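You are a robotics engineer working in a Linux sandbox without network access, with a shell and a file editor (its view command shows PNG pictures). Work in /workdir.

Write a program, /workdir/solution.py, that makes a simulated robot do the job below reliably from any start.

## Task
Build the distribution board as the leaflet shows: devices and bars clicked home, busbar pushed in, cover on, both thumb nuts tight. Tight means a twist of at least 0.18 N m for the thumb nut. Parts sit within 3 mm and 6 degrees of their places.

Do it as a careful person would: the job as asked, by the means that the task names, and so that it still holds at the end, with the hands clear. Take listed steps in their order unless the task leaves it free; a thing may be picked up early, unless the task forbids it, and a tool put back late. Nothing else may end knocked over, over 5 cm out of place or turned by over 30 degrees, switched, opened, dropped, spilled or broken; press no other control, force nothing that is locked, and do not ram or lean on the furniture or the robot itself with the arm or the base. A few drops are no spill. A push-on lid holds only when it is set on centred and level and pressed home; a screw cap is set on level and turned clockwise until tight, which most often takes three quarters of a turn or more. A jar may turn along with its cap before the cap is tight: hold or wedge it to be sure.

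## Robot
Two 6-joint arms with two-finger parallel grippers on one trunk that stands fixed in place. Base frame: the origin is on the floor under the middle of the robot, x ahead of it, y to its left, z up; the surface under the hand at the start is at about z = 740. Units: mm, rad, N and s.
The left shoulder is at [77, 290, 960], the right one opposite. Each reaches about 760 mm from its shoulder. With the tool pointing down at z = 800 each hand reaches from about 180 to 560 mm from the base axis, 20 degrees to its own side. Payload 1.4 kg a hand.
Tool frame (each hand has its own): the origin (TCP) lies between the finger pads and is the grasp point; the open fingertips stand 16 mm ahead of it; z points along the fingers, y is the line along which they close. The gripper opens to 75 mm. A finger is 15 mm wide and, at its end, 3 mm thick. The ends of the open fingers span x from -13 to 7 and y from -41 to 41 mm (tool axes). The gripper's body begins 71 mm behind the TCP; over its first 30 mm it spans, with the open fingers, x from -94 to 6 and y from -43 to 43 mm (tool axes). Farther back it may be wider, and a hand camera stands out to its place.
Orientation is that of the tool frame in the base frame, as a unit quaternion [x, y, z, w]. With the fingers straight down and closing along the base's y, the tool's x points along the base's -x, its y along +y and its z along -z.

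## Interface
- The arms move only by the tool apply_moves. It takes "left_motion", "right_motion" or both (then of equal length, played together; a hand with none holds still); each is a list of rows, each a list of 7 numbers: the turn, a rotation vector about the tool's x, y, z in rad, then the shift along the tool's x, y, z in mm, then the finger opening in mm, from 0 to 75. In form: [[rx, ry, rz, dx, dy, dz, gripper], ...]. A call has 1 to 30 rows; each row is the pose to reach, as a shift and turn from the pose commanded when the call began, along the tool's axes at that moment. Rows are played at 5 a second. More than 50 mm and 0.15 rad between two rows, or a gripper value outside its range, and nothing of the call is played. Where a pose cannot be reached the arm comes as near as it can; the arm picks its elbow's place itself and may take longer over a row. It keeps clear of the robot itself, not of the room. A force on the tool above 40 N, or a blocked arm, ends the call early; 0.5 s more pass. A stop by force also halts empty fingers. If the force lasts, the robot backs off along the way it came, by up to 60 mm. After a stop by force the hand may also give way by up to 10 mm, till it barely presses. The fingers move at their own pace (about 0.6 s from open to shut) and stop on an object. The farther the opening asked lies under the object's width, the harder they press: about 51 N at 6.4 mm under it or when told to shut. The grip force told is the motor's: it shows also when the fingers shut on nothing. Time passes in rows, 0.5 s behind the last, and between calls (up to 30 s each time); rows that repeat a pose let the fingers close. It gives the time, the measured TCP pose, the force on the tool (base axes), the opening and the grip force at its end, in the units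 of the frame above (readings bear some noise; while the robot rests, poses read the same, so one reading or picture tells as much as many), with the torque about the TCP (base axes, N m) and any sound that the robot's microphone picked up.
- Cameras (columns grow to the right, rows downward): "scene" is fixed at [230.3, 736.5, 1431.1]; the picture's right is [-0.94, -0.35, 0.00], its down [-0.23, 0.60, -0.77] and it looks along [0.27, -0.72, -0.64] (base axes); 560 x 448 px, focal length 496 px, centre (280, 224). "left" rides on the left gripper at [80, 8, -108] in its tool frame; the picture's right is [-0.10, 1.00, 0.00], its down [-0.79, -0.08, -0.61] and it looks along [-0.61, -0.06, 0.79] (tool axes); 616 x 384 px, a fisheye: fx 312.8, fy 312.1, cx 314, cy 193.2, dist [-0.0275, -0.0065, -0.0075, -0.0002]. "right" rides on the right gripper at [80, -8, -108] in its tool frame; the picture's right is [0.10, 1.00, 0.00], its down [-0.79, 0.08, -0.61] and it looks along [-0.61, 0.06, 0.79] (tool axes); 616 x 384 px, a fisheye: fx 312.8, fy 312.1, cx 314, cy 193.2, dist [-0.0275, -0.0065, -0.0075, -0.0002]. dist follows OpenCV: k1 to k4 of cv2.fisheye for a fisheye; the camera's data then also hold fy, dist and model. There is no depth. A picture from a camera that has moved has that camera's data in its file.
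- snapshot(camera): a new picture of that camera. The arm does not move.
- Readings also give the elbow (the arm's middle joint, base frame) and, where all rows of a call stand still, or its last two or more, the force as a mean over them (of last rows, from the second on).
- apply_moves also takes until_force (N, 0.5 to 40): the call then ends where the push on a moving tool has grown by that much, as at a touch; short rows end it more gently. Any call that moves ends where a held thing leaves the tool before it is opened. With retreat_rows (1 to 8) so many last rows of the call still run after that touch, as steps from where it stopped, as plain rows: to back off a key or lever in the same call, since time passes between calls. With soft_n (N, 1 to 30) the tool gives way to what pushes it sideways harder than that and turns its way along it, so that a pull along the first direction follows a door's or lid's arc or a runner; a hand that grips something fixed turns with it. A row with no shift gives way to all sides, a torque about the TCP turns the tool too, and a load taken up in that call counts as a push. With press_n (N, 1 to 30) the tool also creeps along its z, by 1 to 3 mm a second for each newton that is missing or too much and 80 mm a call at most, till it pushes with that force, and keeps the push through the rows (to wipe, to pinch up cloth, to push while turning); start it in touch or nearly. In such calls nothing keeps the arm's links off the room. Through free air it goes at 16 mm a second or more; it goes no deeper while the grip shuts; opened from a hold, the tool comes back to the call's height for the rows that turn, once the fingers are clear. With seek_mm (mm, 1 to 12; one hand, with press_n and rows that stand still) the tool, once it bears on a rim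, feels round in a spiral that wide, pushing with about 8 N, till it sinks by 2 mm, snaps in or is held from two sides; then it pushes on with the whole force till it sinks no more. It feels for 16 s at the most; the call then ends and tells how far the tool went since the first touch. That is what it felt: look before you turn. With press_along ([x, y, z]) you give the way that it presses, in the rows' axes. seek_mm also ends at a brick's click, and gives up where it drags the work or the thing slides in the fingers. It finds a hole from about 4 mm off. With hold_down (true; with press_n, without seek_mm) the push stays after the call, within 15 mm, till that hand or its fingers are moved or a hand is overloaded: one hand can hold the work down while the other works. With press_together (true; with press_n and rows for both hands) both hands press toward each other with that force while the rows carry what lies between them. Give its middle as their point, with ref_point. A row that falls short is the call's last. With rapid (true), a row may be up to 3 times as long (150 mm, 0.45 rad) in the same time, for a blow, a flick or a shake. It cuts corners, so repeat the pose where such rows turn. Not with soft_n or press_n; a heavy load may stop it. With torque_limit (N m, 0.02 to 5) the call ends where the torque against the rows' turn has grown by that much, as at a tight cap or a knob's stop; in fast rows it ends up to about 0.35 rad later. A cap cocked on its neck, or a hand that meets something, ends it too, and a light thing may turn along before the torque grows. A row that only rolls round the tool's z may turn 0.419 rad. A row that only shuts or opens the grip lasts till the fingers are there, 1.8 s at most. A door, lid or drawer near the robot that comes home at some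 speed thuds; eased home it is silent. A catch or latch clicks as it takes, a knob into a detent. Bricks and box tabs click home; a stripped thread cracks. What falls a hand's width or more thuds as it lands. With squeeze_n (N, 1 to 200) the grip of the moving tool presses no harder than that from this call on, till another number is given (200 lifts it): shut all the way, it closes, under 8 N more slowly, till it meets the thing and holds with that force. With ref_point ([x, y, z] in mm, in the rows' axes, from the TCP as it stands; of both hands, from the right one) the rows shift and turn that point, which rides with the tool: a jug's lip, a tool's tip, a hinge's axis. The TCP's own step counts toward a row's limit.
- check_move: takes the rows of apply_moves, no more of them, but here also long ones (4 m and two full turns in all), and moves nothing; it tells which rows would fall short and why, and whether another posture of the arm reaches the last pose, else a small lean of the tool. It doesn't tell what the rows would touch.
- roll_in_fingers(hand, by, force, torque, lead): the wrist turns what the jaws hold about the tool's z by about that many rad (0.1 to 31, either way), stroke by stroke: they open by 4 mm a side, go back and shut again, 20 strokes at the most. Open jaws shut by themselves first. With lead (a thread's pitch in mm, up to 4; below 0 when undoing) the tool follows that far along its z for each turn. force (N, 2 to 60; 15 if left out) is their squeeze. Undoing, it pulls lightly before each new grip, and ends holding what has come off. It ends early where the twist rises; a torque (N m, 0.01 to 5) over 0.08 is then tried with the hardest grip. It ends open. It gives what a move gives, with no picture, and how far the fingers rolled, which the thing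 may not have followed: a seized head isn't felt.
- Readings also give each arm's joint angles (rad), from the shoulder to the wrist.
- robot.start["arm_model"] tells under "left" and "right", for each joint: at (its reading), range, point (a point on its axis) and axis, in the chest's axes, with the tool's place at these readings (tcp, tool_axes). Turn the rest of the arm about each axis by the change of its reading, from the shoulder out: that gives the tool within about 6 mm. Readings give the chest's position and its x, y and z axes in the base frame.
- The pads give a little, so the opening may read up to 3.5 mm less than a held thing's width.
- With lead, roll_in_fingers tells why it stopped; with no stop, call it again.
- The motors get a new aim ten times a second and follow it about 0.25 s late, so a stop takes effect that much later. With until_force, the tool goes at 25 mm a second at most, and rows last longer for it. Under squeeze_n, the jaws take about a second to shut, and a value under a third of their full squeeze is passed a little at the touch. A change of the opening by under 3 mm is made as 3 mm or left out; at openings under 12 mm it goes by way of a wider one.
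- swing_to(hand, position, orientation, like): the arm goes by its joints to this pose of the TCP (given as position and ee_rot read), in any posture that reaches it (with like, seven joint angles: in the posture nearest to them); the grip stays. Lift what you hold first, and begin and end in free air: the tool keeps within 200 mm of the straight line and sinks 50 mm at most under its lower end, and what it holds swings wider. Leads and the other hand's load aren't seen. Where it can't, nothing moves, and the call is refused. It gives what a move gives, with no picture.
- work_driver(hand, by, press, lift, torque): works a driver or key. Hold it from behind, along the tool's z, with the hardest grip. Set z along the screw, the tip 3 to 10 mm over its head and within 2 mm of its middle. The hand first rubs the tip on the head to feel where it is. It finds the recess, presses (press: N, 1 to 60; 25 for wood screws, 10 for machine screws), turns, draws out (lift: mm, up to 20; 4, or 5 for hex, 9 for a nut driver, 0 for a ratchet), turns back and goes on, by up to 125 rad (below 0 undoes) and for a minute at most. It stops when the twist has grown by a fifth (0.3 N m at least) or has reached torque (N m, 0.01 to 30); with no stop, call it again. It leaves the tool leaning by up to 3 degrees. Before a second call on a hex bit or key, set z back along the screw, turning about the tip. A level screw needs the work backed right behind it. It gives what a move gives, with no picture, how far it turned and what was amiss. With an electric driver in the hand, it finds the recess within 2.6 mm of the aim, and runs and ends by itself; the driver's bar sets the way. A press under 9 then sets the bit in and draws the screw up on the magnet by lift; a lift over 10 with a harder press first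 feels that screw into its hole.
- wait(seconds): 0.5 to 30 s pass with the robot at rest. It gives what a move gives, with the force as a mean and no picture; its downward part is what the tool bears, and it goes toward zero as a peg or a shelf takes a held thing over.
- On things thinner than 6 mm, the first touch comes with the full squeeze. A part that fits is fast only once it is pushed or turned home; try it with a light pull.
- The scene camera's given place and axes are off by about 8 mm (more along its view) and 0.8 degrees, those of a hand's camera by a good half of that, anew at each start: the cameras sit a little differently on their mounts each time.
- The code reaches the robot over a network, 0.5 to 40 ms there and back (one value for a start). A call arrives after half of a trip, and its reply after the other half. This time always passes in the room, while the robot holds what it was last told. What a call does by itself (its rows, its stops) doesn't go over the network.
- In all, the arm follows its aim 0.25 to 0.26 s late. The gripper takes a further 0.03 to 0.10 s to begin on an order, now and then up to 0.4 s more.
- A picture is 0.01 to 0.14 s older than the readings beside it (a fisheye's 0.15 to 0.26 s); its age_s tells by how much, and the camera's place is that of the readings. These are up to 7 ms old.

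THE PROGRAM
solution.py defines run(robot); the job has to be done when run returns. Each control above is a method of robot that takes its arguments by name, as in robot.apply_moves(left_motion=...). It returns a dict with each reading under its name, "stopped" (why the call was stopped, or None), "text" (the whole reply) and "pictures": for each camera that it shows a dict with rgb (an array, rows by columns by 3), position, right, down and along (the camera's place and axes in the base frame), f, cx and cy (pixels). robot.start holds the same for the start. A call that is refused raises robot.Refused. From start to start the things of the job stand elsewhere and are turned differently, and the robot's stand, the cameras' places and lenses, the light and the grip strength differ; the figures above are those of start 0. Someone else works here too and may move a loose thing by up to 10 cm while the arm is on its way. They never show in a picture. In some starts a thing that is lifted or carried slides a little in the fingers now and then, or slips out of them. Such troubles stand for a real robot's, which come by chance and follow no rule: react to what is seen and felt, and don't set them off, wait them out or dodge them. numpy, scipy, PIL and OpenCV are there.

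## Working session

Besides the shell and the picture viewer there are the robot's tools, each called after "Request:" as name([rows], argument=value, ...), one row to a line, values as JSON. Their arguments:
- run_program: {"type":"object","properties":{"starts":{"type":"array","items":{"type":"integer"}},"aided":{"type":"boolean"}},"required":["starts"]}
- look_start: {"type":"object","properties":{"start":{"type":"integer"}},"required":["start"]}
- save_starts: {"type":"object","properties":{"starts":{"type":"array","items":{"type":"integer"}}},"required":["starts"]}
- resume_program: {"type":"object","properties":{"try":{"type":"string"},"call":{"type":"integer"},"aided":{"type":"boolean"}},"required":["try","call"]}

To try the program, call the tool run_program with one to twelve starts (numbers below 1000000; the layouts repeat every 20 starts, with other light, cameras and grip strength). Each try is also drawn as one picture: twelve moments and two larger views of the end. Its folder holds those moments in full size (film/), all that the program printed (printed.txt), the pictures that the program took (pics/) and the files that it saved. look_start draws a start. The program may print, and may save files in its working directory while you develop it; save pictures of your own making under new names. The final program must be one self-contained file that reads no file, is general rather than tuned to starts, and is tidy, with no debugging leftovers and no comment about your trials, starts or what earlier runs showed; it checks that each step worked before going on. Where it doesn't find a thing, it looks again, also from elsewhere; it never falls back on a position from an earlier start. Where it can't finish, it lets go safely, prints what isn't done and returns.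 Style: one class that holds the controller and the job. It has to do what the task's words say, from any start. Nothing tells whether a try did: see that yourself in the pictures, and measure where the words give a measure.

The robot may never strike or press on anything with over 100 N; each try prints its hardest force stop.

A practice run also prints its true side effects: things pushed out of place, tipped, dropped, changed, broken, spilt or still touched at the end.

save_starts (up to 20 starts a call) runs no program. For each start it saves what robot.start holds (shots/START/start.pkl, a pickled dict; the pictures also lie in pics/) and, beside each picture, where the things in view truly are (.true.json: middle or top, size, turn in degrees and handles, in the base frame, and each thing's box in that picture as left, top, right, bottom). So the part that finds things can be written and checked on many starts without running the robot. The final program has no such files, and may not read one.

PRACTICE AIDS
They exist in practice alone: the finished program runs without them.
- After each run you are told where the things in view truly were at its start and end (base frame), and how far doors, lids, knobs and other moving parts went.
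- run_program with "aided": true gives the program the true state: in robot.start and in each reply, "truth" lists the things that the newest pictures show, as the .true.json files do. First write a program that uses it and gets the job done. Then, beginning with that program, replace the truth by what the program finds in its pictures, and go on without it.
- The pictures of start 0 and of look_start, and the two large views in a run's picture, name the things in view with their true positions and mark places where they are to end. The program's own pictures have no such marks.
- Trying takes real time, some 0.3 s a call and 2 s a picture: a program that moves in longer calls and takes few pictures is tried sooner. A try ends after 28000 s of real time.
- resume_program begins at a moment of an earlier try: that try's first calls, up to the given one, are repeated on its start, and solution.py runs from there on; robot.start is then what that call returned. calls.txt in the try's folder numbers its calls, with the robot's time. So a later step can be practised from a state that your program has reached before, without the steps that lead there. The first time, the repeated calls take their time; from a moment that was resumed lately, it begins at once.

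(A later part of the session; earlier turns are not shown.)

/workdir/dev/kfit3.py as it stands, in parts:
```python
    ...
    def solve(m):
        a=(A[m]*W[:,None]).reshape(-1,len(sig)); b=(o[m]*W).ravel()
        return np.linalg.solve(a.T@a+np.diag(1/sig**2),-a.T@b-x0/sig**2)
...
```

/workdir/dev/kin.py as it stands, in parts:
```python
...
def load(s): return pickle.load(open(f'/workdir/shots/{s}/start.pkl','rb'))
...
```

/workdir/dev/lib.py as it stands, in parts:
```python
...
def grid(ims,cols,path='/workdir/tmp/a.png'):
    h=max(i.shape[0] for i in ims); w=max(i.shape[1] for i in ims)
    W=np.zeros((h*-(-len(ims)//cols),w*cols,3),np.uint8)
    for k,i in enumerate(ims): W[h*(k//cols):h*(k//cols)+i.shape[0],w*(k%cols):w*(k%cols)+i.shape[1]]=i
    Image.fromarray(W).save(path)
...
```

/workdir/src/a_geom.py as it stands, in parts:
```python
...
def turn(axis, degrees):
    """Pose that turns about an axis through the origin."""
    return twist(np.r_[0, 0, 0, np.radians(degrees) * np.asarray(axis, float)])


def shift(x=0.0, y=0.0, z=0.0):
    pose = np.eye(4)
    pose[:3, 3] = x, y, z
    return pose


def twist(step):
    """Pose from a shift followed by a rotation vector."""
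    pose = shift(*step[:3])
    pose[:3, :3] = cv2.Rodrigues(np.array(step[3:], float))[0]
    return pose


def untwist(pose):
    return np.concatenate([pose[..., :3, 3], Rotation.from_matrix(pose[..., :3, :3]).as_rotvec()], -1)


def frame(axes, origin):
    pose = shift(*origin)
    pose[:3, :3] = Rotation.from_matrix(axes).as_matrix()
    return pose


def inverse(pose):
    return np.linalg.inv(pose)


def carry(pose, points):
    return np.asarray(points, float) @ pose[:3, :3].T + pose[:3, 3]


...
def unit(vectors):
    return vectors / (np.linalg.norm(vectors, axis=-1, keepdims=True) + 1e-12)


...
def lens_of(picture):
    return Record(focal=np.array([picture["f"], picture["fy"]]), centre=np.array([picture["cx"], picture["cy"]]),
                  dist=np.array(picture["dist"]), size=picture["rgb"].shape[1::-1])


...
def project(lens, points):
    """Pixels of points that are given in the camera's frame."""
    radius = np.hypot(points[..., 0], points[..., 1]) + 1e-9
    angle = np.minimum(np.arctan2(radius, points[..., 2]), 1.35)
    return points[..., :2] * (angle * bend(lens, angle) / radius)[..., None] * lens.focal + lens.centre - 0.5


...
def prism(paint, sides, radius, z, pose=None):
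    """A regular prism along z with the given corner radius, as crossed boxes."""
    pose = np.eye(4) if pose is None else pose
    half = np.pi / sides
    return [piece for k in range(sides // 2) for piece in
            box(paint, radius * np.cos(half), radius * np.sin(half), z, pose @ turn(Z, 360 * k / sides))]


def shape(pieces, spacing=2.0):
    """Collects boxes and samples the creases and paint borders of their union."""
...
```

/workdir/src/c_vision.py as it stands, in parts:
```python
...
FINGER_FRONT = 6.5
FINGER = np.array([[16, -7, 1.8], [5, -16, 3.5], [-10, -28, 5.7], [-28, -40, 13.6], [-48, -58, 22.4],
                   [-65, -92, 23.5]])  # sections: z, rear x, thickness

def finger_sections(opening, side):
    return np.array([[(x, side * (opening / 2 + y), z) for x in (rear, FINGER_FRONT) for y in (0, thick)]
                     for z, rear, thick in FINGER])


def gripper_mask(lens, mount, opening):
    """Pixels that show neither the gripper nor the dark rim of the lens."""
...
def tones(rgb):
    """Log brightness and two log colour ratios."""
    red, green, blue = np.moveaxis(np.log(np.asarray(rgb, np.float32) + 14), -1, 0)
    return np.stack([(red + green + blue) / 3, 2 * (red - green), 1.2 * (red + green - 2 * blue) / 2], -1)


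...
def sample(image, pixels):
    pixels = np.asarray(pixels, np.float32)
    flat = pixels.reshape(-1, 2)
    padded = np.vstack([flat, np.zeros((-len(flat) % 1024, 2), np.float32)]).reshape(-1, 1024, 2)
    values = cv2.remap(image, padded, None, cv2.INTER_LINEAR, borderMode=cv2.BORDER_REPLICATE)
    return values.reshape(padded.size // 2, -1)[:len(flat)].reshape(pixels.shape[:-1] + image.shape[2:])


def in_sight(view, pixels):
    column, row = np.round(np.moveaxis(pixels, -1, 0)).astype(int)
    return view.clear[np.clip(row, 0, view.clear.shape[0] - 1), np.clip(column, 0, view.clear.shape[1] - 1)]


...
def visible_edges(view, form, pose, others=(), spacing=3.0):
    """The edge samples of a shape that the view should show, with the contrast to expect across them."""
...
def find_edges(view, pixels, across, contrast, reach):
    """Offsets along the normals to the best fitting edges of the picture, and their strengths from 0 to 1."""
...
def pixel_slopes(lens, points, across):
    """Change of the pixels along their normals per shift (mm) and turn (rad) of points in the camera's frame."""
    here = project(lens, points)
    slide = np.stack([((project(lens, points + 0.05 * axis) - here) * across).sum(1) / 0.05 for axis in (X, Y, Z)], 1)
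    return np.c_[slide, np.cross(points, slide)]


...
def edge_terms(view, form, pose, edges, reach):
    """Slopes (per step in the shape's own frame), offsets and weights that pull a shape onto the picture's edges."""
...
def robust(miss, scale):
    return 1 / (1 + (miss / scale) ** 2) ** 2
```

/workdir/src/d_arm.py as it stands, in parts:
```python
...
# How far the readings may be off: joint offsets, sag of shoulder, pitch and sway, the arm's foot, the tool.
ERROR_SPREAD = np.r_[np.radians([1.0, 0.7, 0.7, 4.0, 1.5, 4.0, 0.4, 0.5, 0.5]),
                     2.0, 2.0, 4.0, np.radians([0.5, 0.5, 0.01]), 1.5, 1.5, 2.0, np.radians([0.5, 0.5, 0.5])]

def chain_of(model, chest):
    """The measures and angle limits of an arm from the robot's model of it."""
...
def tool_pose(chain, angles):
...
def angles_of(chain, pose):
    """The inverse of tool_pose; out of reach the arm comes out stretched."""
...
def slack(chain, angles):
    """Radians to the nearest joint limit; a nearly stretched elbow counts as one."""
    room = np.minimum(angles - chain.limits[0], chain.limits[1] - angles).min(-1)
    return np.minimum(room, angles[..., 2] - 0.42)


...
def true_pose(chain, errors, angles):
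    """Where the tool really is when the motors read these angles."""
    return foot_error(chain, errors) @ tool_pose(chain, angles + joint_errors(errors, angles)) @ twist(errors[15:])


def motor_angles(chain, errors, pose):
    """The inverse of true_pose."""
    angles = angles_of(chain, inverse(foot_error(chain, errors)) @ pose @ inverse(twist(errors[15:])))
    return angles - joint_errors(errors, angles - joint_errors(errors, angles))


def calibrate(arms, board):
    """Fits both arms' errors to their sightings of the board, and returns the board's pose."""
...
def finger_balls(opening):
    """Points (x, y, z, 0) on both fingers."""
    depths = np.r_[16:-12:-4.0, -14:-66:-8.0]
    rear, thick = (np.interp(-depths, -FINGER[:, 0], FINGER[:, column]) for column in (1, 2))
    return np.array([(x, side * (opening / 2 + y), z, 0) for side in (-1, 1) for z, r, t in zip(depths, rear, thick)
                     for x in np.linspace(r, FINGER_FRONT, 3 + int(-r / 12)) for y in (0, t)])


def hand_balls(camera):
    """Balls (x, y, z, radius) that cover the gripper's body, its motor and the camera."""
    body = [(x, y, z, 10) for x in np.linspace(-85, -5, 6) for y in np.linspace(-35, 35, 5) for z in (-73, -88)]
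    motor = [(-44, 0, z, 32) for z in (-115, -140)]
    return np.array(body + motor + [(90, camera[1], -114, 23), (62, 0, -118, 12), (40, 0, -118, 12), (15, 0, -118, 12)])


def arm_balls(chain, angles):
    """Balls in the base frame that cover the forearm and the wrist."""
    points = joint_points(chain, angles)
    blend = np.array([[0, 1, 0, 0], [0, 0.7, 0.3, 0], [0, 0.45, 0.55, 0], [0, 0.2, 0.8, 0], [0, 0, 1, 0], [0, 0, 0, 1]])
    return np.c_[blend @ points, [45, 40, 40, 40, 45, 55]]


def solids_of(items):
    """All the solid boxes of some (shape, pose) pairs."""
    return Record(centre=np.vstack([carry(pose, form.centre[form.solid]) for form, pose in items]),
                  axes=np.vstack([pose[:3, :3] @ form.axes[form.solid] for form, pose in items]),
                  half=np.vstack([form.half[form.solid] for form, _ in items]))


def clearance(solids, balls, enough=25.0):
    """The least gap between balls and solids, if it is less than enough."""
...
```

```bash
cd /workdir && sed -i 's/2.0, 2.0, 4.0, np.radians(\[0.5, 0.5, 0.01\])/4.0, 4.0, 4.0, np.radians([0.5, 0.5, 0.01])/' src/d_arm.py && cat > src/b_models.py <<'E'
# ---------------------------------------------------------------- the board and its parts
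# Board frame: x along the rail to the right, y away from the robot, z up from the plate. Parts have the same axes.

COLOURS = {
    "table": (185, 135, 90), "plate": (170, 173, 172), "steel": (190, 190, 190), "slate": (75, 75, 76),
    "grey": (135, 135, 136), "black": (48, 47, 46), "white": (225, 220, 208), "red": (190, 42, 38),
    "blue": (48, 85, 175), "green": (45, 135, 60), "yellow": (215, 175, 40), "orange": (235, 120, 35),
    "brown": (120, 68, 42), "brass": (195, 150, 60), "copper": (190, 105, 55),
}
PAINTS = list(COLOURS)
TABLE_TOP = 740.0
PLATE = 8.0


def rim(paint, x, y, z, wall):
    """Four walls around an opening, from their outer ranges."""
    return (box(paint, x, (y[0], y[0] + wall), z) + box(paint, x, (y[1] - wall, y[1]), z)
            + box(paint, (x[0], x[0] + wall), y, z) + box(paint, (x[1] - wall, x[1]), y, z))


def board_pieces():
    pieces = box("plate", 150, 85, (-PLATE, 0)) + box("steel", (-104.5, 118), 17.3, (0, 7))
    pieces += box("slate", (-114, -104.5), 25.5, (0, 35))
    for x in range(-90, 100, 25):
        pieces += box("slate", (x - 7, x + 7), 3, (6.9, 7.1))
    for x in (-29, 55):
        pieces += box("slate", (x - 6, x + 6), (-78, -40), (0, 20))
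    for side in (-1, 1):
        pieces += rim("black", sorted((24 * side, 86.5 * side)), (53.8, 74.2), (0, 3.5), 2.8)
        pieces += prism("steel", 6, 7.5, (0, 49), shift(133 * side) @ turn(Z, 30))
        pieces += box("steel", 2.4, 2.4, (49, 63), shift(133 * side))
    return pieces


BOARD = shape(board_pieces())
TABLE = shape(box("table", (100, 1000), 900, (TABLE_TOP - 50, TABLE_TOP)), spacing=500)
TRUNK = shape(box("grey", 120, 130, (0, 1100)) + box("grey", (-60, 115), 350, (850, 1000)), spacing=500)
E
cat >> src/c_vision.py <<'E'


def fit_pose(view, form, pose, reaches, others=()):
    """Pulls a shape, given in the camera's frame, onto the picture's edges. Also tells how well and how sharply."""
    for reach in reaches:
        edges = visible_edges(view, form, pose, others)
        slopes, offsets, weights = edge_terms(view, form, pose, edges, reach)
        step = np.zeros(6)
        for widen in (1.5, 1.5, 1, 1, 1):
            pull = weights * robust(slopes @ step - offsets, widen * max(reach / 2, 0.8))
            sharpness = (slopes.T * pull) @ slopes + np.diag([1e-3] * 3 + [100] * 3)
            step = np.linalg.solve(sharpness, (slopes.T * pull) @ offsets)
        pose = pose @ twist(step)
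    return Record(pose=pose, score=pull.sum() / (edges.trust.sum() + 10), sharpness=sharpness)


def finger_outline(opening):
    """Points on the outline of the fingers as their camera sees it, with its direction and outward side."""
    opening = opening if opening > 1 else -PAD_GIVE
    depths = np.arange(15.0, -44, -2)
    rear, thick = (np.interp(-depths, -FINGER[:, 0], FINGER[:, column]) for column in (1, 2))
    samples = []
    for side in (-1, 1):
        lines = [(np.c_[0 * depths + FINGER_FRONT, side * (opening / 2 + thick), depths], side * Y)]
        if opening > 40:
            lines.append((np.c_[rear, 0 * depths + side * opening / 2, depths][1:], -X))
        for line, outward in lines:
            samples += [(p, t, outward) for p, t in zip(line, unit(np.gradient(line, axis=0)))]
        samples += [((FINGER_FRONT, side * (opening / 2 + 1.1), FINGER[0, 0]), Y, Z)] * 4
    return np.array(samples).transpose(1, 0, 2)


def fit_mount(views, nominal):
    """The camera's true place on the tool, from the outline of the fingers in its pictures."""
    prior = np.diag(np.array([5, 5, 8, 0.008, 0.008, 0.008]) ** -2.0)
    tool = inverse(nominal)
    for reach in (24, 20, 14, 10, 6, 4, 3, 2, 2):
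        terms = []
        for view in views:
            points, tangents, outward = finger_outline(view.opening)
            pixels, ahead, beyond = (project(view.lens, carry(tool, points + 0.1 * d)) for d in (0, tangents, outward))
            across = unit(ahead - pixels)[:, ::-1] * (1, -1)
            across *= np.sign(dot(beyond - pixels, across))[:, None]
            terms.append((pixel_slopes(view.lens, carry(tool, points), across),
                          *find_edges(view, pixels, across, np.tile(X, (len(points), 1)), reach)))
        slopes, offsets, weights = (np.concatenate(column) for column in zip(*terms))
        step = np.zeros(6)
        for _ in range(5):
            pull = weights * robust(slopes @ step - offsets, max(reach / 2, 0.8))
            step = np.linalg.solve((slopes.T * pull) @ slopes + prior,
                                   (slopes.T * pull) @ offsets - prior @ untwist(tool @ nominal))
        tool = twist(step) @ tool
    return inverse(tool), pull.mean()


def rough_board_poses(view, camera):
    """Likely poses of the board in the camera's frame, from where the picture shows grey amid the table's colour."""
    tone = tones(view.smooth)
    warmth = np.clip((tone[..., 1] + tone[..., 2] - 0.45) / 0.25, -1, 1).astype(np.float32)
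    ring = np.array([(x, y) for x in np.linspace(-1, 1, 13) for y in (-1, 1)]
                    + [(x, y) for x in (-1, 1) for y in np.linspace(-0.75, 0.75, 6)])
    points = np.vstack([np.c_[ring * (142, 77), 0 * ring[:, 0]], np.c_[ring * (160, 95), 0 * ring[:, 0] - PLATE]])
    places = np.array([(x, y, TABLE_TOP + PLATE) for x in range(380, 620, 6) for y in range(-220, 140, 6)])
    found = []
    for yaw in range(-114, -64, 3):
        pixels = project(view.lens, carry(inverse(camera), carry(turn(Z, yaw), points) + places[:, None]))
        score = (sample(warmth, pixels) * in_sight(view, pixels)) @ np.repeat((-1, 1), len(ring))
        found.append((score.max(), inverse(camera) @ shift(*places[score.argmax()]) @ turn(Z, yaw)))
    return [pose for _, pose in sorted(found, key=lambda entry: -entry[0])[:3]]
E
python - <<'E'
s=open('/workdir/src/c_vision.py').read()
old=s[s.index("FINGER = np"):s.index("def finger_sections")]
s=s.replace(old,'''FINGER = np.array([[16, -4.5, 2.2], [14, -6.5, 3.0], [2, -17.3, 5.1], [-10, -25.2, 7.2], [-46, -50.5, 22.0],
                   [-52, -58, 23.0], [-65, -92, 23.5]])  # sections: z, rear x, thickness
PAD_GIVE = 2.1  # how far shut fingers press into each other


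''')
open('/workdir/src/c_vision.py','w').write(s)
E
cat > src/m_job.py <<'E'
# ---------------------------------------------------------------- the controller

DOWN = turn(Y, 180)


def aimed_cameras(target, direction, distance, spins):
    """Camera poses, at several spins, that look along a direction and show a target clear of the shut fingers."""
    ahead = unit(np.asarray(direction, float))
    across = unit(np.cross(ahead, Y if abs(ahead[1]) < 0.9 else X))
    sight = frame(np.c_[across, np.cross(ahead, across), ahead], target - distance * ahead)
    return np.array([sight @ turn(Z, spin) @ turn(X, -19) for spin in spins])


class BoardBuilder:
    """Drives the two arms and builds the distribution board."""

    def __init__(self, robot):
        self.robot = robot
        self.reading = robot.start
        self.arms = [self.new_arm("right", -1), self.new_arm("left", 1)]
        self.board = shift(500, -50, TABLE_TOP + PLATE) @ turn(Z, -90)
        self.leaflet = (shape(box("white", (0, 150), 260, (0, 330)), spacing=500), shift(670, -70, TABLE_TOP) @ turn(Y, 25))
        self.parts = []

    def new_arm(self, name, side):
        start = self.robot.start
        picture = start["pictures"][name]
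        arm = Record(name=name, side=side, errors=np.zeros(len(ERROR_SPREAD)), sightings=[], held=None,
                     chain=chain_of(start["arm_model"][name], np.array(start["chest position"])),
                     opening=start[name + "_width"], lens=lens_of(picture))
        arm.aim = self.read_pose(arm)
        axes = np.transpose([picture[key] for key in ("right", "down", "along")])
        arm.mount = inverse(arm.aim) @ frame(axes, picture["position"])
        arm.balls = hand_balls(arm.mount[:3, 3])
        return arm

    # ---- readings

    def read(self, arm, what):
        return np.array(self.reading[f"{arm.name}_{what}"], float)

    def read_pose(self, arm):
        return frame(Rotation.from_quat(self.read(arm, "ee_rot")).as_matrix(), self.read(arm, "position"))

    def angles(self, arm):
        return angles_of(arm.chain, self.read_pose(arm))

    def tool(self, arm):
        return true_pose(arm.chain, arm.errors, self.angles(arm))

    # ---- moving

    def play(self, arm, path, opening=None, **options):
        """Plays rows of motor angles; tells whether they all ran."""
        arm.opening = arm.opening if opening is None else opening
        poses = tool_pose(arm.chain, np.array(path))
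        for first in range(0, len(poses), 18):
            steps = untwist(inverse(arm.aim) @ poses[first:first + 18])
            rows = np.c_[steps[:, 3:], steps[:, :3], np.full(len(steps), arm.opening)].tolist()
            self.reading = self.robot.apply_moves(**{arm.name + "_motion": rows}, **options)
            arm.aim = poses[first:first + 18][-1]
            self.log_move(arm, rows, options)  # dev
            if self.reading["stopped"]:
                arm.aim = self.read_pose(arm)
                return False
        return True

    def joint_line(self, arm, start, goal, step=44.0):
        """Rows of angles from one posture to another, each within the robot's limits for a row."""
        fine = tool_pose(arm.chain, np.linspace(start, goal, 21))
        steps = untwist(inverse(fine[:-1]) @ fine[1:])
        effort = np.maximum(np.linalg.norm(steps[:, :3], axis=1) / step, np.linalg.norm(steps[:, 3:], axis=1) / 0.13)
        total = np.r_[0, np.cumsum(effort + 1e-6)]
        shares = np.interp(np.linspace(0, total[-1], int(total[-1]) + 2)[1:], total, np.linspace(0, 1, 21))
        return start + shares[:, None] * (goal - start)

    def obstacles(self, without=()):
        things = [(TABLE, np.eye(4)), (TRUNK, np.eye(4)), self.leaflet, (BOARD, self.board)]
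        return things + [(part.form, part.pose) for part in self.parts if part.pose is not None
                         and not any(part is other for other in without)]

    def gap(self, arm, angles, solids, balls):
        """The clearance of the arm, with balls that ride on its tool, at some motor angles."""
        riding = np.c_[carry(true_pose(arm.chain, arm.errors, angles), balls[:, :3]), balls[:, 3]]
        return min(clearance(solids, riding), clearance(solids, arm_balls(arm.chain, angles + arm.errors[:6])))

    def travel(self, arm, goal, opening=None):
        """Moves through free air to a posture; tells whether a way was found and the arm got there."""
        start = angles_of(arm.chain, arm.aim)
        solids = solids_of(self.obstacles())
        openings = {arm.opening, arm.opening if opening is None else opening}
        balls = np.vstack([arm.balls] + [finger_balls(width)[::3] for width in openings])
        ends = [self.gap(arm, angles, solids, balls) for angles in (start, goal)]
        for rise in (0, 40, 80, 130, 190):
            corners = [start] + [self.raised(arm, angles, rise) for angles in (start, goal) if rise] + [goal]
            path = np.vstack([self.joint_line(arm, *leg) for leg in zip(corners, corners[1:])])
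            checks = np.vstack([self.joint_line(arm, *leg, step=15) for leg in zip(corners, corners[1:])])
            tips = tool_pose(arm.chain, np.vstack([start, goal, checks]))[:, :3, 3]
            needed = np.minimum(20, np.min([gap - 1 + 0.15 * np.linalg.norm(tips[2:] - tip, axis=1)
                                            for gap, tip in zip(ends, tips)], 0))
            if all(self.gap(arm, angles, solids, balls) >= need for angles, need in zip(checks, needed)):
                return self.play(arm, path, opening)
        return False

    def raised(self, arm, angles, rise):
        """A posture with the tool higher up, drawn in and turned as far as the joints demand."""
        pose = shift(z=rise) @ tool_pose(arm.chain, angles)
        inward = unit((arm.chain.foot - pose[:3, 3]) * (1, 1, 0))
        for drawn in range(0, 200, 15):
            higher = angles_of(arm.chain, shift(*drawn * inward) @ pose)
            if higher[2] > 0.42:
                break
        return np.clip(higher, arm.chain.limits[0] + 0.05, arm.chain.limits[1] - 0.05)

    def park(self, arm):
        return self.travel(arm, motor_angles(arm.chain, arm.errors, shift(250, 470 * arm.side, 980) @ DOWN), 0)

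    # ---- looking

    def view_of(self, arm, picture):
        opening = float(self.read(arm, "width"))
        return Record(arm=arm, lens=arm.lens, opening=opening, angles=self.angles(arm),
                      smooth=cv2.GaussianBlur(picture["rgb"].astype(np.float32), (0, 0), 0.6),
                      clear=gripper_mask(arm.lens, arm.mount, opening))

    def snap(self, arm):
        self.play(arm, [angles_of(arm.chain, arm.aim)])
        reply = self.robot.snapshot(camera=arm.name)
        view = self.view_of(arm, reply["pictures"][arm.name])
        self.log_view(view, reply)  # dev
        return view

    def camera(self, view):
        return true_pose(view.arm.chain, view.arm.errors, view.angles) @ view.arm.mount

    def look_at(self, arm, target, direction, distance):
        """Takes a picture of a point from a direction, or returns None where the arm cannot."""
        tools = aimed_cameras(np.asarray(target, float), direction, distance, range(0, 360, 12)) @ inverse(arm.mount)
        postures = motor_angles(arm.chain, arm.errors, tools)
        postures = postures[slack(arm.chain, postures) > 0.08]
        solids, balls = solids_of(self.obstacles()), np.vstack([arm.balls, finger_balls(0)[::3]])
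        for angles in sorted(postures, key=lambda posture: np.abs(posture - self.angles(arm)).max()):
            if self.gap(arm, angles, solids, balls) > 15 and self.travel(arm, angles, 0):
                return self.snap(arm)
        return None

    def sight_board(self, view):
        """Finds the board in a view and refines the arms' calibration with it."""
        arm, camera = view.arm, self.camera(view)
        guesses = [inverse(camera) @ self.board] if arm.sightings else []
        best = Record(score=0)
        for attempt in range(10):
            if attempt == len(guesses):
                guesses += [turn(axis, degrees) @ pose for axis, degrees in ((X, 0), (X, 1), (Y, 1), (X, -1), (Y, -1))
                            for pose in rough_board_poses(view, camera)[:2]]
            best = max(best, fit_pose(view, BOARD, guesses[attempt], (14, 10, 7, 5, 3, 2, 2)), key=lambda fit: fit.score)
            if best.score > 0.55:
                break
        self.log("board", arm.name, attempt, best.score, (camera @ best.pose)[:3, 3])  # dev
        if best.score < 0.5:
            return False
        spread = 4 * np.linalg.inv(best.sharpness) + np.diag(np.r_[[0.7] * 3, np.radians([0.1] * 3)] ** 2)
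        arm.sightings.append((view.angles, best.pose, np.linalg.cholesky(np.linalg.inv(spread)).T))
        self.board = calibrate(self.arms, self.board)
        return True

    def calibrate_arm(self, arm):
        """Finds the camera's place on the hand and the errors of the arm's readings."""
        outlines = []
        for opening in (75, 0):
            self.travel(arm, motor_angles(arm.chain, arm.errors, shift(300, 400 * arm.side, 950) @ DOWN), opening)
            self.play(arm, [angles_of(arm.chain, arm.aim)] * 3)
            outlines.append(self.snap(arm))
            outlines[-1].clear = np.ones_like(outlines[-1].clear)
        nominal = arm.mount  # dev
        arm.mount, score = fit_mount(outlines, arm.mount)
        self.log("mount", arm.name, score, untwist(inverse(nominal) @ arm.mount) * [1, 1, 1, 57, 57, 57])  # dev
        for x, y, distance in ((0.5, -0.3, 350), (0.9, -0.8, 300), (0.9, 0.1, 300), (0.2, 0.4, 290), (0, -0.4, 280),
                               (0.2, -1.0, 280)):
            view = self.look_at(arm, self.board[:3, 3], (x, y * arm.side, -1), distance)
            if view:
                self.sight_board(view)
E
cat > dev/hooks.py <<'E'
import pickle, time, os
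np.set_printoptions(precision=2,suppress=True,linewidth=220)
_LOG=open('log.txt','w',buffering=1); _N=[0]
def _log(self,*a): print('%.1f'%self.reading['clock'],*[('%.2f'%x if isinstance(x,float) else x) for x in a],file=_LOG)
def _log_move(self,arm,rows,options):
    r=self.reading; m=self.read_pose(arm); _N[0]+=1
    _log(self,'  #%d'%_N[0],arm.name[0],len(rows),'rows',m[:3,3].round(1),'err',(m[:3,3]-arm.aim[:3,3]).round(1),'F',self.read(arm,'ft_force'),'w',r[arm.name+'_width'],'g',r[arm.name+'_grasp_force'],options or '',r['stopped'] or '',' | '.join(l for l in r['text'].split('\n') if not l.startswith(('left','right','chest','clock'))))
_V=[0]
def _log_view(self,view,reply):
    _N[0]+=1; view.n=_V[0]; _V[0]+=1; a=view.arm
    self.truth=reply.get('truth')
    pickle.dump(dict(hand=a.name,rgb=reply['pictures'][a.name]['rgb'],lens=a.lens,opening=view.opening,angles=view.angles,chain=a.chain,errors=a.errors,mount=a.mount,board=self.board,truth=reply.get('truth'),clock=self.reading['clock']),open('v%03d.pkl'%view.n,'wb'))
    _log(self,'  #%d'%_N[0],'view',view.n,a.name)
BoardBuilder.log=_log; BoardBuilder.log_move=_log_move; BoardBuilder.log_view=_log_view
E
cat > dev/build.py <<'E'
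import sys,glob,re
# build.py final | build.py dev [experiment.py]
src='\n\n\n'.join(open(f).read().strip('\n') for f in sorted(glob.glob('/workdir/src/[a-y]_*.py')))+'\n'
if sys.argv[1]=='final':
    src=''.join(l for l in src.splitlines(True) if not l.rstrip().endswith('# dev'))
else:
    src+='\n\n'+open('/workdir/dev/hooks.py').read()+''.join('\n'+open('/workdir/dev/'+f).read() for f in sys.argv[2:])
compile(src,'solution.py','exec'); open('/workdir/solution.py','w').write(src); print(len(src.splitlines()),'lines')
E
cat > dev/e1.py <<'E'
def run(robot):
    b=BoardBuilder(robot); T=robot.start['truth']
    for t in T:
        s=t['size']; h=t['foot_top_z'][1]-740; r=max(s)/2*0.8
        b.parts.append(Record(name=t['name'],form=shape(box('white',min(r,60),min(r,60),(0,h)),500),pose=shift(*t['centre'][:2],740)))
    for arm in b.arms: b.park(arm)
    for arm in b.arms:
        b.calibrate_arm(arm); b.park(arm)
    b.log(b.board,[a.errors/ERROR_SPREAD for a in b.arms])
    for arm in b.arms:
        seen=0
        for t in sorted(T,key=lambda t:t['centre'][1]):
            c=t['centre']
            if (c[1]>0)!=(arm.name=='left'): continue
            if t['name']=='circuit breaker':
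                seen+=1
                if seen>2: continue
            n=0
            for az in (0,180,90,270,45,315,135,225):
                a=np.radians(az+t['yaw']+35)
                for k in (0.9,0.55):
                    v=b.look_at(arm,c,(k*np.cos(a),k*np.sin(a),-1),270 if 'cover' in t['name'] else 185)
                    if v: b.log('part',t['name'],v.n); n+=1; break
                if n>=3: break
        b.park(arm)
    pickle.dump(dict(board=b.board,arms={a.name:a for a in b.arms}),open('final.pkl','wb'))
E
python dev/build.py dev e1.py
```

```text
826 lines
```

Request:
run_program(starts=[0,1,2,7], aided=true)

```text
start 0: the program ran to its end; ended at 214 s after 170 calls; force stops 0; side effects: none; picture: runs/008_start0/film.png
truly, at the start (base frame, mm): comb busbar middle [634.0, -9.0, 747.0], turned -99.0 degrees; board cover middle [593.0, -426.0, 751.0], turned 4.0 degrees; main switch middle [457.0, 382.0, 758.0], turned 11.0 degrees; earth leakage breaker middle [328.0, -39.0, 758.0], turned 179.0 degrees; circuit breaker middle [635.0, 300.0, 777.0], turned -114.0 degrees; circuit breaker middle [533.0, 124.0, 777.0], turned -89.0 degrees; circuit breaker middle [350.0, 192.0, 777.0], turned -97.0 degrees; circuit breaker middle [389.0, 286.0, 777.0], turned -90.0 degrees; circuit breaker middle [349.0, 122.0, 777.0], turned -84.0 degrees; circuit breaker middle [495.0, 176.0, 777.0], turned -61.0 degrees; arrester socket middle [341.0, -409.0, 749.0], turned 178.0 degrees; end stop middle [242.0, -192.0, 745.0], turned -166.0 degrees; arrester cartridge middle [332.0, -146.0, 747.0], turned -19.0 degrees; neutral bar middle [546.0, -283.0, 747.0], turned -140.0 degrees; earth bar middle [624.0, 142.0, 747.0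], turned 73.0 degrees; thumb nut middle [386.0, -252.0, 746.0], turned -71.0 degrees
truly, at the end (base frame, mm): comb busbar middle [634.0, -9.0, 747.0], turned -99.0 degrees; board cover middle [593.0, -426.0, 751.0], turned 4.0 degrees; main switch middle [457.0, 382.0, 758.0], turned 11.0 degrees; earth leakage breaker middle [328.0, -39.0, 758.0], turned 179.0 degrees; circuit breaker middle [635.0, 300.0, 777.0], turned -114.0 degrees; circuit breaker middle [533.0, 124.0, 777.0], turned -89.0 degrees; circuit breaker middle [350.0, 192.0, 777.0], turned -97.0 degrees; circuit breaker middle [389.0, 286.0, 777.0], turned -90.0 degrees; circuit breaker middle [349.0, 122.0, 777.0], turned -84.0 degrees; circuit breaker middle [495.0, 176.0, 777.0], turned -61.0 degrees; arrester socket middle [341.0, -409.0, 749.0], turned 178.0 degrees; end stop middle [242.0, -192.0, 745.0], turned -166.0 degrees; arrester cartridge middle [332.0, -146.0, 747.0], turned -19.0 degrees; neutral bar middle [546.0, -283.0, 747.0], turned -140.0 degrees; earth bar middle [624.0, 142.0, 747.0], turned 73.0 degrees; thumb nut middle [386.0, -252.0, 746.0], turned -71.0 degrees

start 1: the program ran to its end; ended at 206 s after 155 calls; force stops 0; side effects: none; picture: runs/008_start1/film.png
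truly, at the start (base frame, mm): comb busbar middle [292.0, -39.0, 747.0], turned 146.0 degrees; board cover middle [523.0, -412.0, 751.0], turned -160.0 degrees; main switch middle [684.0, 323.0, 758.0], turned -112.0 degrees; earth leakage breaker middle [590.0, 214.0, 777.0], turned -97.0 degrees; circuit breaker middle [552.0, 362.0, 777.0], turned -67.0 degrees; circuit breaker middle [639.0, 74.0, 777.0], turned -110.0 degrees; circuit breaker middle [477.0, 216.0, 777.0], turned -115.0 degrees; circuit breaker middle [340.0, 339.0, 777.0], turned -77.0 degrees; circuit breaker middle [448.0, 305.0, 777.0], turned -68.0 degrees; circuit breaker middle [552.0, 282.0, 777.0], turned -91.0 degrees; arrester socket middle [331.0, 94.0, 749.0], turned 105.0 degrees; end stop middle [591.0, -231.0, 745.0], turned -13.0 degrees; arrester cartridge middle [259.0, -182.0, 747.0], turned 148.0 degrees; neutral bar middle [613.0, -71.0, 747.0], turned -101.0 degrees; earth bar middle [399.0, 212.0, 747.0], turned -84.0 degrees; thumb nut middle [331.0, -239.0, 746.0], turned -105.0 degrees
truly, at the end (base frame, mm): comb busbar middle [292.0, -39.0, 747.0], turned 146.0 degrees; board cover middle [523.0, -412.0, 751.0], turned -160.0 degrees; main switch middle [684.0, 323.0, 758.0], turned -112.0 degrees; earth leakage breaker middle [590.0, 214.0, 777.0], turned -97.0 degrees; circuit breaker middle [552.0, 362.0, 777.0], turned -67.0 degrees; circuit breaker middle [639.0, 74.0, 777.0], turned -110.0 degrees; circuit breaker middle [477.0, 216.0, 777.0], turned -115.0 degrees; circuit breaker middle [340.0, 339.0, 777.0], turned -77.0 degrees; circuit breaker middle [448.0, 305.0, 777.0], turned -68.0 degrees; circuit breaker middle [552.0, 282.0, 777.0], turned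 -91.0 degrees; arrester socket middle [331.0, 94.0, 749.0], turned 105.0 degrees; end stop middle [591.0, -231.0, 745.0], turned -13.0 degrees; arrester cartridge middle [259.0, -182.0, 747.0], turned 148.0 degrees; neutral bar middle [613.0, -71.0, 747.0], turned -101.0 degrees; earth bar middle [399.0, 212.0, 747.0], turned -84.0 degrees; thumb nut middle [331.0, -239.0, 746.0], turned -105.0 degrees

start 2: the program ran to its end; ended at 222 s after 174 calls; force stops 0; side effects: none; picture: runs/008_start2/film.png
truly, at the start (base frame, mm): comb busbar middle [640.0, -85.0, 747.0], turned -75.0 degrees; board cover middle [512.0, -382.0, 751.0], turned -176.0 degrees; main switch middle [432.0, 163.0, 758.0], turned 87.0 degrees; earth leakage breaker middle [655.0, 172.0, 758.0], turned -87.0 degrees; circuit breaker middle [453.0, 374.0, 777.0], turned -75.0 degrees; circuit breaker middle [561.0, 171.0, 777.0], turned -100.0 degrees; circuit breaker middle [476.0, 236.0, 777.0], turned -91.0 degrees; circuit breaker middle [408.0, 320.0, 777.0], turned -89.0 degrees; circuit breaker middle [448.0, 277.0, 777.0], turned -82.0 degrees; circuit breaker middle [542.0, 290.0, 777.0], turned -120.0 degrees; arrester socket middle [303.0, -27.0, 749.0], turned 45.0 degrees; end stop middle [390.0, -43.0, 745.0], turned 179.0 degrees; arrester cartridge middle [523.0, -268.0, 747.0], turned 42.0 degrees; neutral bar middle [705.0, -264.0, 747.0], turned -26.0 degrees; earth bar middle [226.0, 147.0, 747.0], turned -132.0 degrees; thumb nut middle [625.0, -195.0, 746.0], turned 43.0 degrees
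truly, at the end (base frame, mm): comb busbar middle [640.0, -85.0, 747.0], turned -75.0 degrees; board cover middle [512.0, -382.0, 751.0], turned -176.0 degrees; main switch middle [432.0, 163.0, 758.0], turned 87.0 degrees; earth leakage breaker middle [655.0, 172.0, 758.0], turned -87.0 degrees; circuit breaker middle [453.0, 374.0, 777.0], turned -75.0 degrees; circuit breaker middle [561.0, 171.0, 777.0], turned -100.0 degrees; circuit breaker middle [476.0, 236.0, 777.0], turned -91.0 degrees; circuit breaker middle [408.0, 320.0, 777.0], turned -89.0 degrees; circuit breaker middle [448.0, 277.0, 777.0], turned -82.0 degrees; circuit breaker middle [542.0, 290.0, 777.0], turned -120.0 degrees; arrester socket middle [303.0, -27.0, 749.0], turned 45.0 degrees; end stop middle [390.0, -43.0, 745.0], turned 179.0 degrees; arrester cartridge middle [606.0, -248.0, 747.0], turned 41.0 degrees; neutral bar middle [705.0, -264.0, 747.0], turned -26.0 degrees; earth bar middle [226.0, 147.0, 747.0], turned -132.0 degrees; thumb nut middle [625.0, -195.0, 746.0], turned 43.0 degrees

start 7: the program ran to its end; ended at 218 s after 173 calls; force stops 0; side effects: none; picture: runs/008_start7/film.png
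truly, at the start (base frame, mm): comb busbar middle [635.0, 103.0, 747.0], turned 99.0 degrees; board cover middle [632.0, -332.0, 751.0], turned 34.0 degrees; main switch middle [334.0, 1.0, 758.0], turned 176.0 degrees; earth leakage breaker middle [444.0, 489.0, 758.0], turned -161.0 degrees; circuit breaker middle [580.0, 406.0, 777.0], turned -108.0 degrees; circuit breaker middle [466.0, 236.0, 777.0], turned -87.0 degrees; circuit breaker middle [570.0, 256.0, 777.0], turned -65.0 degrees; circuit breaker middle [352.0, 306.0, 777.0], turned -68.0 degrees; circuit breaker middle [335.0, 242.0, 777.0], turned -94.0 degrees; circuit breaker middle [442.0, 324.0, 777.0], turned -127.0 degrees; arrester socket middle [336.0, -170.0, 749.0], turned 120.0 degrees; end stop middle [329.0, -89.0, 745.0], turned 21.0 degrees; arrester cartridge middle [338.0, -281.0, 747.0], turned 64.0 degrees; neutral bar middle [649.0, -145.0, 747.0], turned -29.0 degrees; earth bar middle [328.0, 111.0, 747.0], turned 14.0 degrees; thumb nut middle [498.0, -158.0, 746.0], turned -129.0 degrees
truly, at the end (base frame, mm): comb busbar middle [635.0, 103.0, 747.0], turned 99.0 degrees; board cover middle [632.0, -332.0, 751.0], turned 34.0 degrees; main switch middle [334.0, 1.0, 758.0], turned 176.0 degrees; earth leakage breaker middle [444.0, 489.0, 758.0], turned -161.0 degrees; circuit breaker middle [580.0, 406.0, 777.0], turned -108.0 degrees; circuit breaker middle [466.0, 236.0, 777.0], turned -87.0 degrees; circuit breaker middle [570.0, 256.0, 777.0], turned -65.0 degrees; circuit breaker middle [352.0, 306.0, 777.0], turned -68.0 degrees; circuit breaker middle [335.0, 242.0, 777.0], turned -94.0 degrees; circuit breaker middle [442.0, 324.0, 777.0], turned -127.0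 degrees; arrester socket middle [336.0, -170.0, 749.0], turned 120.0 degrees; end stop middle [329.0, -89.0, 745.0], turned 21.0 degrees; arrester cartridge middle [340.0, -345.0, 747.0], turned -84.0 degrees; neutral bar middle [649.0, -145.0, 747.0], turned -29.0 degrees; earth bar middle [328.0, 111.0, 747.0], turned 14.0 degrees; thumb nut middle [498.0, -158.0, 746.0], turned -129.0 degrees
```

```bash
cd /workdir; for s in 0 1 2 7; do grep -v '#' runs/008_start$s/log.txt | grep -v ' part ' | cut -c1-200 | head -24 | awk 'NR<=40' | tr '\n' ';' | cut -c1-1700; echo; done; grep '#' runs/008_start0/log.txt | head -12
```

```text
10.5 mount right 0.87 [ 1.52  1.5   4.91  0.19 -0.11  0.5 ];13.4 board right 0 0.73 [493.1  -76.92 745.99];17.3 board right 0 0.73 [500.84 -83.73 748.83];19.9 board right 0 0.73 [500.3  -85.72 748.88];23.1 board right 0 0.76 [498.38 -83.83 748.53];25.9 board right 0 0.77 [496.08 -83.09 748.92];28.9 board right 0 0.74 [499.14 -85.06 746.61];38.9 mount left 0.82 [-2.1  -0.62  4.62  0.58 -0.37  0.05];42.4 board left 0 0.70 [505.06 -89.62 752.57];46.8 board left 0 0.72 [493.56 -82.36 751.18];49.7 board left 0 0.73 [492.72 -78.38 750.82];53.8 board left 0 0.79 [492.7  -80.73 748.8 ];59.9 board left 0 0.71 [491.06 -80.1  747.6 ];63.5 [[  0.01   1.     0.   492.29]; [ -1.     0.01   0.   -79.03]; [  0.     0.     1.   748.  ]; [  0.     0.     0.     1.  ]] [array([ 0.69, -0.21,  0.3 , -0.12, -0.51, -0.53,  0.14,  1.05, -0.31, -0.67,  0.04,  0.04, -0.45, -0.21,  0.01,  0.26, -0.24, -0.98,  0.23, -0.09, -0.01]), array([ 1.0;

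9.9 mount right 0.84 [-0.61 -1.13  9.6  -0.34  0.25  0.4 ];12.8 board right 0 0.62 [505.51 -10.52 757.4 ];16.6 board right 0 0.63 [482.28 -29.59 749.4 ];19.0 board right 0 0.63 [483.87 -30.9  750.56];25.3 board right 0 0.76 [478.98 -28.13 749.27];28.3 board right 0 0.73 [483.46 -29.   747.64];31.0 board right 0 0.75 [481.61 -29.03 748.03];40.0 mount left 0.78 [ 3.01  2.1  -0.27 -0.15  0.43 -0.38];43.3 board left 0 0.70 [494.87 -28.15 743.54];47.0 board left 0 0.73 [493.26 -39.7  747.87];49.6 board left 0 0.72 [492.22 -37.36 750.19];53.8 board left 0 0.77 [490.57 -40.38 747.26];60.0 board left 0 0.70 [489.17 -42.13 749.05];63.3 [[ -0.02   1.     0.   490.1 ]; [ -1.    -0.02   0.   -40.25]; [  0.     0.     1.   748.  ]; [  0.     0.     0.     1.  ]] [array([-1.13,  0.39, -0.23,  0.96, -0.33,  0.66, -0.02,  1.51, -0.16,  0.78, -0.74, -0.38, -1.23, -0.66, -0.01, -0.08, -0.07, -0.19, -0.06, -0.15,  0.1 ]), array([-0.9;

8.9 mount right 0.82 [ 9.52  2.45  2.71  0.37 -0.41  0.39];11.8 board right 0 0.68 [500.47 -24.28 749.89];15.7 board right 0 0.62 [498.93 -32.16 748.87];18.2 board right 0 0.63 [495.98 -30.73 750.71];25.1 board right 0 0.74 [488.77 -30.6  748.69];28.2 board right 0 0.71 [492.7  -32.9  747.94];30.9 board right 0 0.74 [491.47 -30.26 748.01];40.0 mount left 0.82 [ 1.77 -0.96 -3.2   0.15  0.01 -0.25];43.3 board left 0 0.68 [494.86 -44.36 752.54];47.3 board left 0 0.71 [492.65 -32.99 749.22];50.0 board left 0 0.69 [492.1  -28.61 747.45];54.2 board left 0 0.75 [492.57 -29.66 747.44];60.3 board left 0 0.69 [491.11 -30.25 747.63];63.6 [[  0.01   1.     0.   490.79]; [ -1.     0.01   0.   -29.04]; [  0.     0.     1.   748.  ]; [  0.     0.     0.     1.  ]] [array([ 0.26,  0.78, -0.07,  0.22,  0.04, -1.03,  0.16,  1.17, -0.09,  0.09,  0.2 ,  0.21, -1.38, -1.35,  0.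  ,  0.31, -0.05, -0.62, -0.15, -0.35, -0.11]), array([-0.4;

10.5 mount right 0.87 [ 1.53 -1.56  2.73  0.01 -0.02 -0.19];13.6 board right 0 0.67 [513.54  37.23 759.38];17.7 board right 0 0.69 [484.46  16.55 751.67];20.4 board right 0 0.71 [478.24  12.84 750.21];24.0 board right 0 0.82 [482.24  15.45 750.26];26.2 board right 0 0.67 [479.53  14.16 747.22];35.3 mount left 0.82 [-2.26  1.9  -0.    0.2  -0.39 -0.17];38.5 board left 0 0.65 [489.28  18.37 743.22];42.4 board left 0 0.67 [492.28   9.51 748.28];45.1 board left 0 0.64 [490.1   10.66 749.  ];51.9 board left 0 0.75 [490.06  10.72 749.6 ];55.2 board left 0 0.73 [491.6    9.05 747.94];57.8 board left 0 0.74 [490.72   8.61 748.08];61.1 [[ -0.02   1.     0.   490.74]; [ -1.    -0.02   0.     9.46]; [  0.     0.     1.   748.  ]; [  0.     0.     0.     1.  ]] [array([-1.04,  0.52, -0.04,  1.03, -0.78, -0.7 ,  0.2 ,  0.87, -0.45,  1.  ,  0.34,  0.11, -0.26, -0.44, -0.01,  0.46, -0.26,  0.08,  0.2 , -0.22, -0.02]), array([-1.5;

2.2   #1 r 8 rows [ 251.8 -471.6  979.7] err [ 1.8 -1.6 -0.3] F [1.4 0.1 0.4] w 0.00 g 34.80   
4.6   #2 l 9 rows [249. 471. 980.] err [-1.  1.  0.] F [-0.5 -0.6  0. ] w 0.00 g 38.60   
5.7   #3 r 3 rows [ 300.7 -398.8  951.6] err [0.7 1.2 1.6] F [-0.4 -0.8  0.1] w 75.00 g 0.10   
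6.8   #4 r 3 rows [ 300.6 -398.9  951.7] err [0.6 1.1 1.7] F [ 0.5  0.2 -0.7] w 75.00 g 0.10   
7.5   #5 r 1 rows [ 300.5 -398.9  951.6] err [0.5 1.1 1.6] F [0.2 0.  0.1] w 75.00 g 0.00   
7.5   #6 view 0 right
8.7   #7 r 1 rows [ 300.4 -398.3  951. ] err [0.4 1.7 1. ] F [-0.5  0.4  0.1] w 0.00 g 36.10   
9.8   #8 r 3 rows [ 300.4 -398.3  951. ] err [0.4 1.7 1. ] F [-0.1 -0.3 -1.2] w 0.00 g 36.60   
10.5   #9 r 1 rows [ 300.4 -398.3  951. ] err [0.4 1.7 1. ] F [ 0.  -0.1 -0.3] w 0.00 g 36.30   
10.5   #10 view 1 right
12.7   #11 r 8 rows [ 437.4 -108.5  961.4] err [ 0.5 -2.4  0.4] F [-1.3 -0.6 -1. ] w 0.00 g 36.80   
13.4   #12 r 1 rows [ 437.4 -108.6  961.6] err [ 0.5 -2.5  0.6] F [-0.6  0.  -1.2] w 0.00 g 36.50   
```

```bash
cd /workdir/dev && sed -i 's/1.5, 4.0, 0.4, 0.5, 0.5\]/1.5, 4.0, 0.4, 0.9, 0.7]/' ../src/d_arm.py && cat >> lib.py <<'E'
def loadv(run,n,final=None):
    d=pickle.load(open(f'/workdir/runs/{run}/v{n:03d}.pkl','rb')); v=Record(**d); v.n=n; v.run=run
    v.smooth=cv2.GaussianBlur(v.rgb.astype(np.float32),(0,0),0.6); v.clear=gripper_mask(v.lens,v.mount,v.opening)
    v.tool=true_pose(v.chain,v.errors,v.angles); v.pose=v.tool@v.mount
    return v
def partviews(run):
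    out=[]
    for l in open(f'/workdir/runs/{run}/log.txt'):
        w=l.split()
        if len(w)>2 and w[1]=='part': out.append((' '.join(w[2:-1]),int(w[-1])))
    return out
def crop(v,P,r,size=300,gain=None,items=()):
    """upright virtual pinhole crop around world point P with radius r mm"""
    c=carry(inverse(v.pose),P); d=np.linalg.norm(c); z=c/d; up=inverse(v.pose)[:3,2]; x=unit(np.cross(z,up)); y=np.cross(z,x)
    g=(np.arange(size)+.5-size/2)/size*2*r/d; D=z+g[None,:,None]*x+g[:,None,None]*y
    im=cv2.remap(v.rgb,project(v.lens,D).astype(np.float32),None,cv2.INTER_CUBIC)
    gain=gain or min(2.5,230/np.percentile(im.max(2),98)); im=np.clip(im*gain,0,255).astype(np.uint8)
    for i,(form,pose) in enumerate(items):
        e=visible_edges(v,form,pose,list(items[:i])+list(items[i+1:]),spacing=2.5); Q=carry(pose,form.points[e.index]); Q=Q/(Q@z)[:,None]
        for a,b in zip(Q@x,Q@y): cv2.circle(im,(int((a*d/2/r*size+size/2-.5)*16),int((b*d/2/r*size+size/2-.5)*16)),12,(255,0,255) if i%2==0 else (0,255,255),-1,cv2.LINE_AA,4)
    return im
E
cat > t1.py <<'E'
from lib import *
names=sys.argv[1].split(','); r=float(sys.argv[2]); ims=[]
for name in names:
  for run in ('008_start0','008_start1','008_start2','008_start7'):
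    for nm,n in partviews(run):
        if name in nm:
            v=loadv(run,n); ts=[t for t in v.truth if t['name']==nm]
            ax=v.pose[:3,:3]@[0,-0.33,0.94]
            t=min(ts,key=lambda t:np.linalg.norm(np.cross(ax,np.array(t['centre'])-v.pose[:3,3])))
            im=crop(v,t['centre'],r,int(sys.argv[3])); cv2.putText(im,f"{run[9:]}:{n} {t['yaw']}",(2,12),0,0.4,(255,255,0)); ims.append(im)
grid(ims,6)
E
python t1.py socket,cartridge 48 300
```

```text
(no output)
```

View /workdir/tmp/a.png

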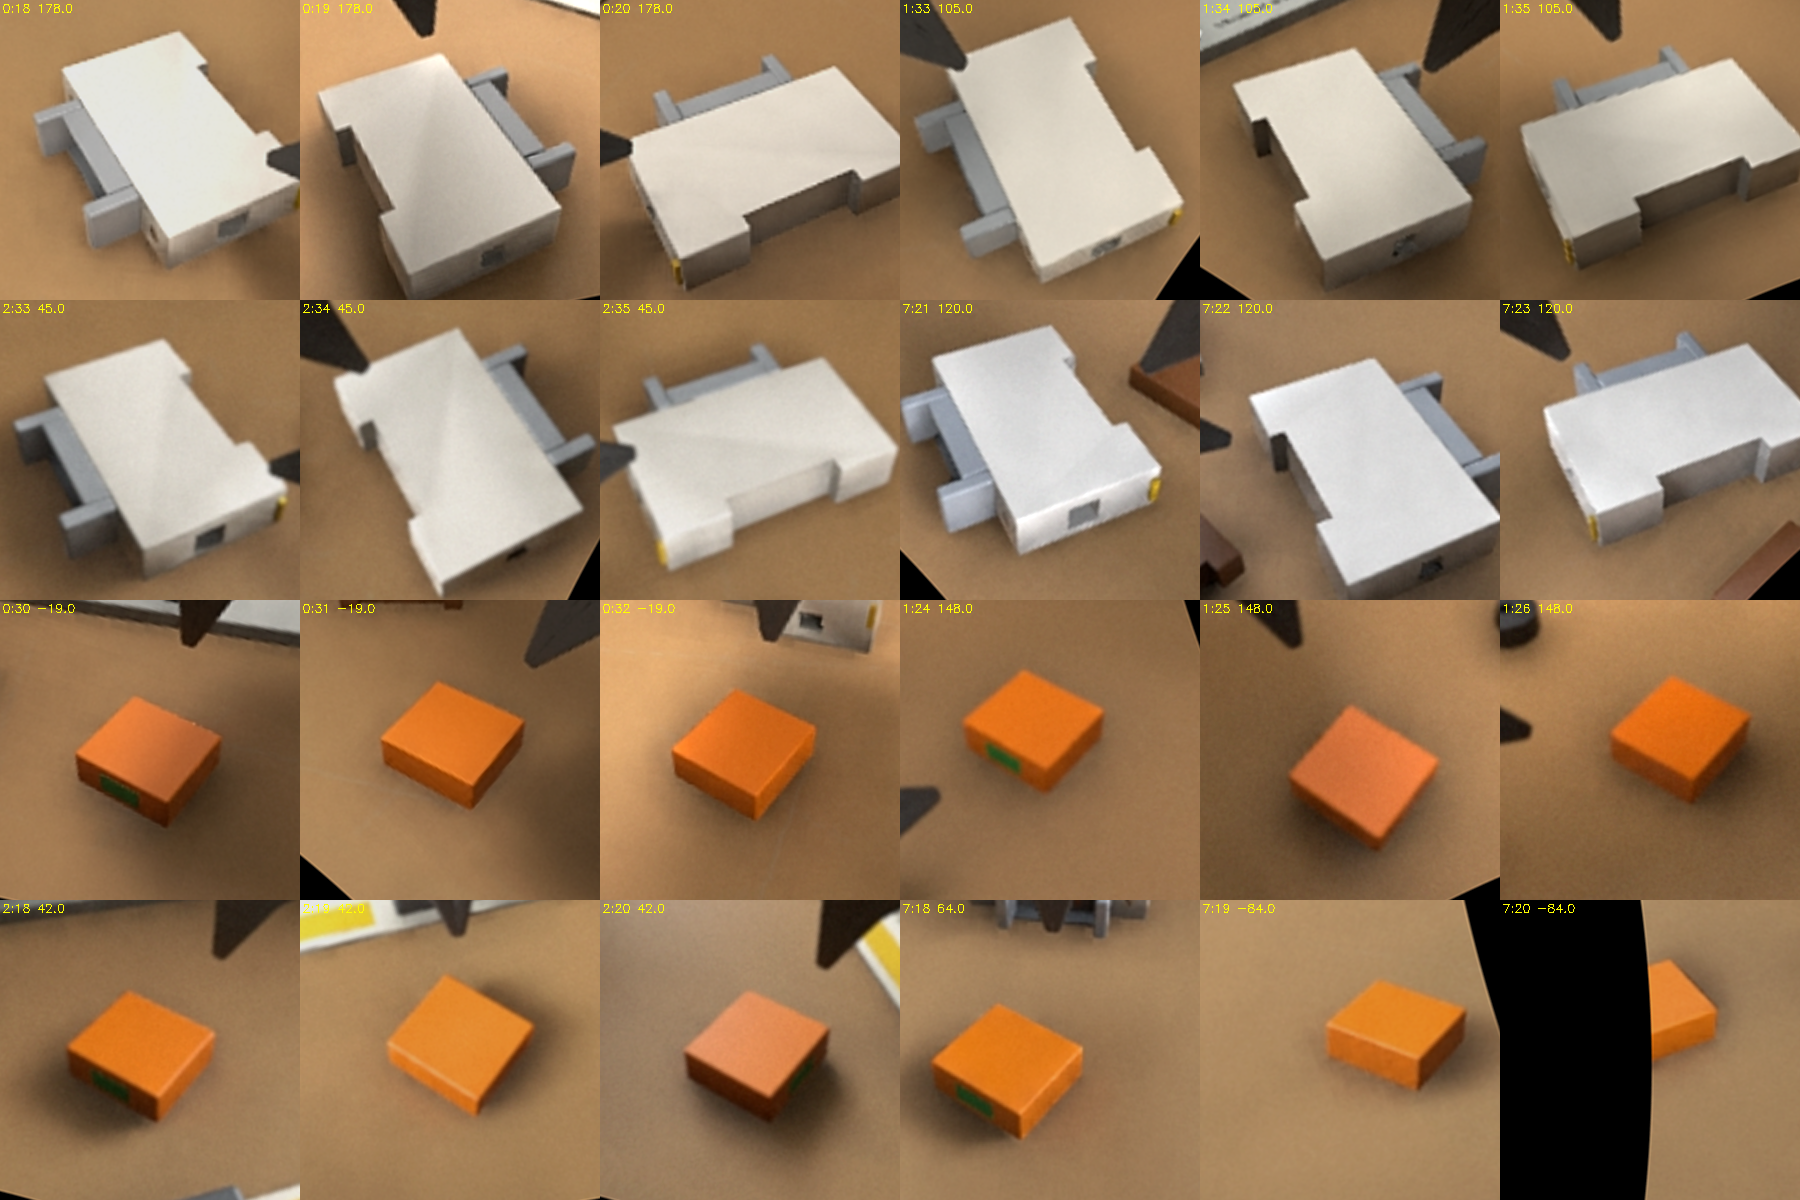

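```bash
cd /workdir/dev && python t1.py "end stop,neutral,nut" 36 260 && cp ../tmp/a.png ../tmp/b.png && python t1.py "main,leakage" 58 300
```

```text
(no output)
```

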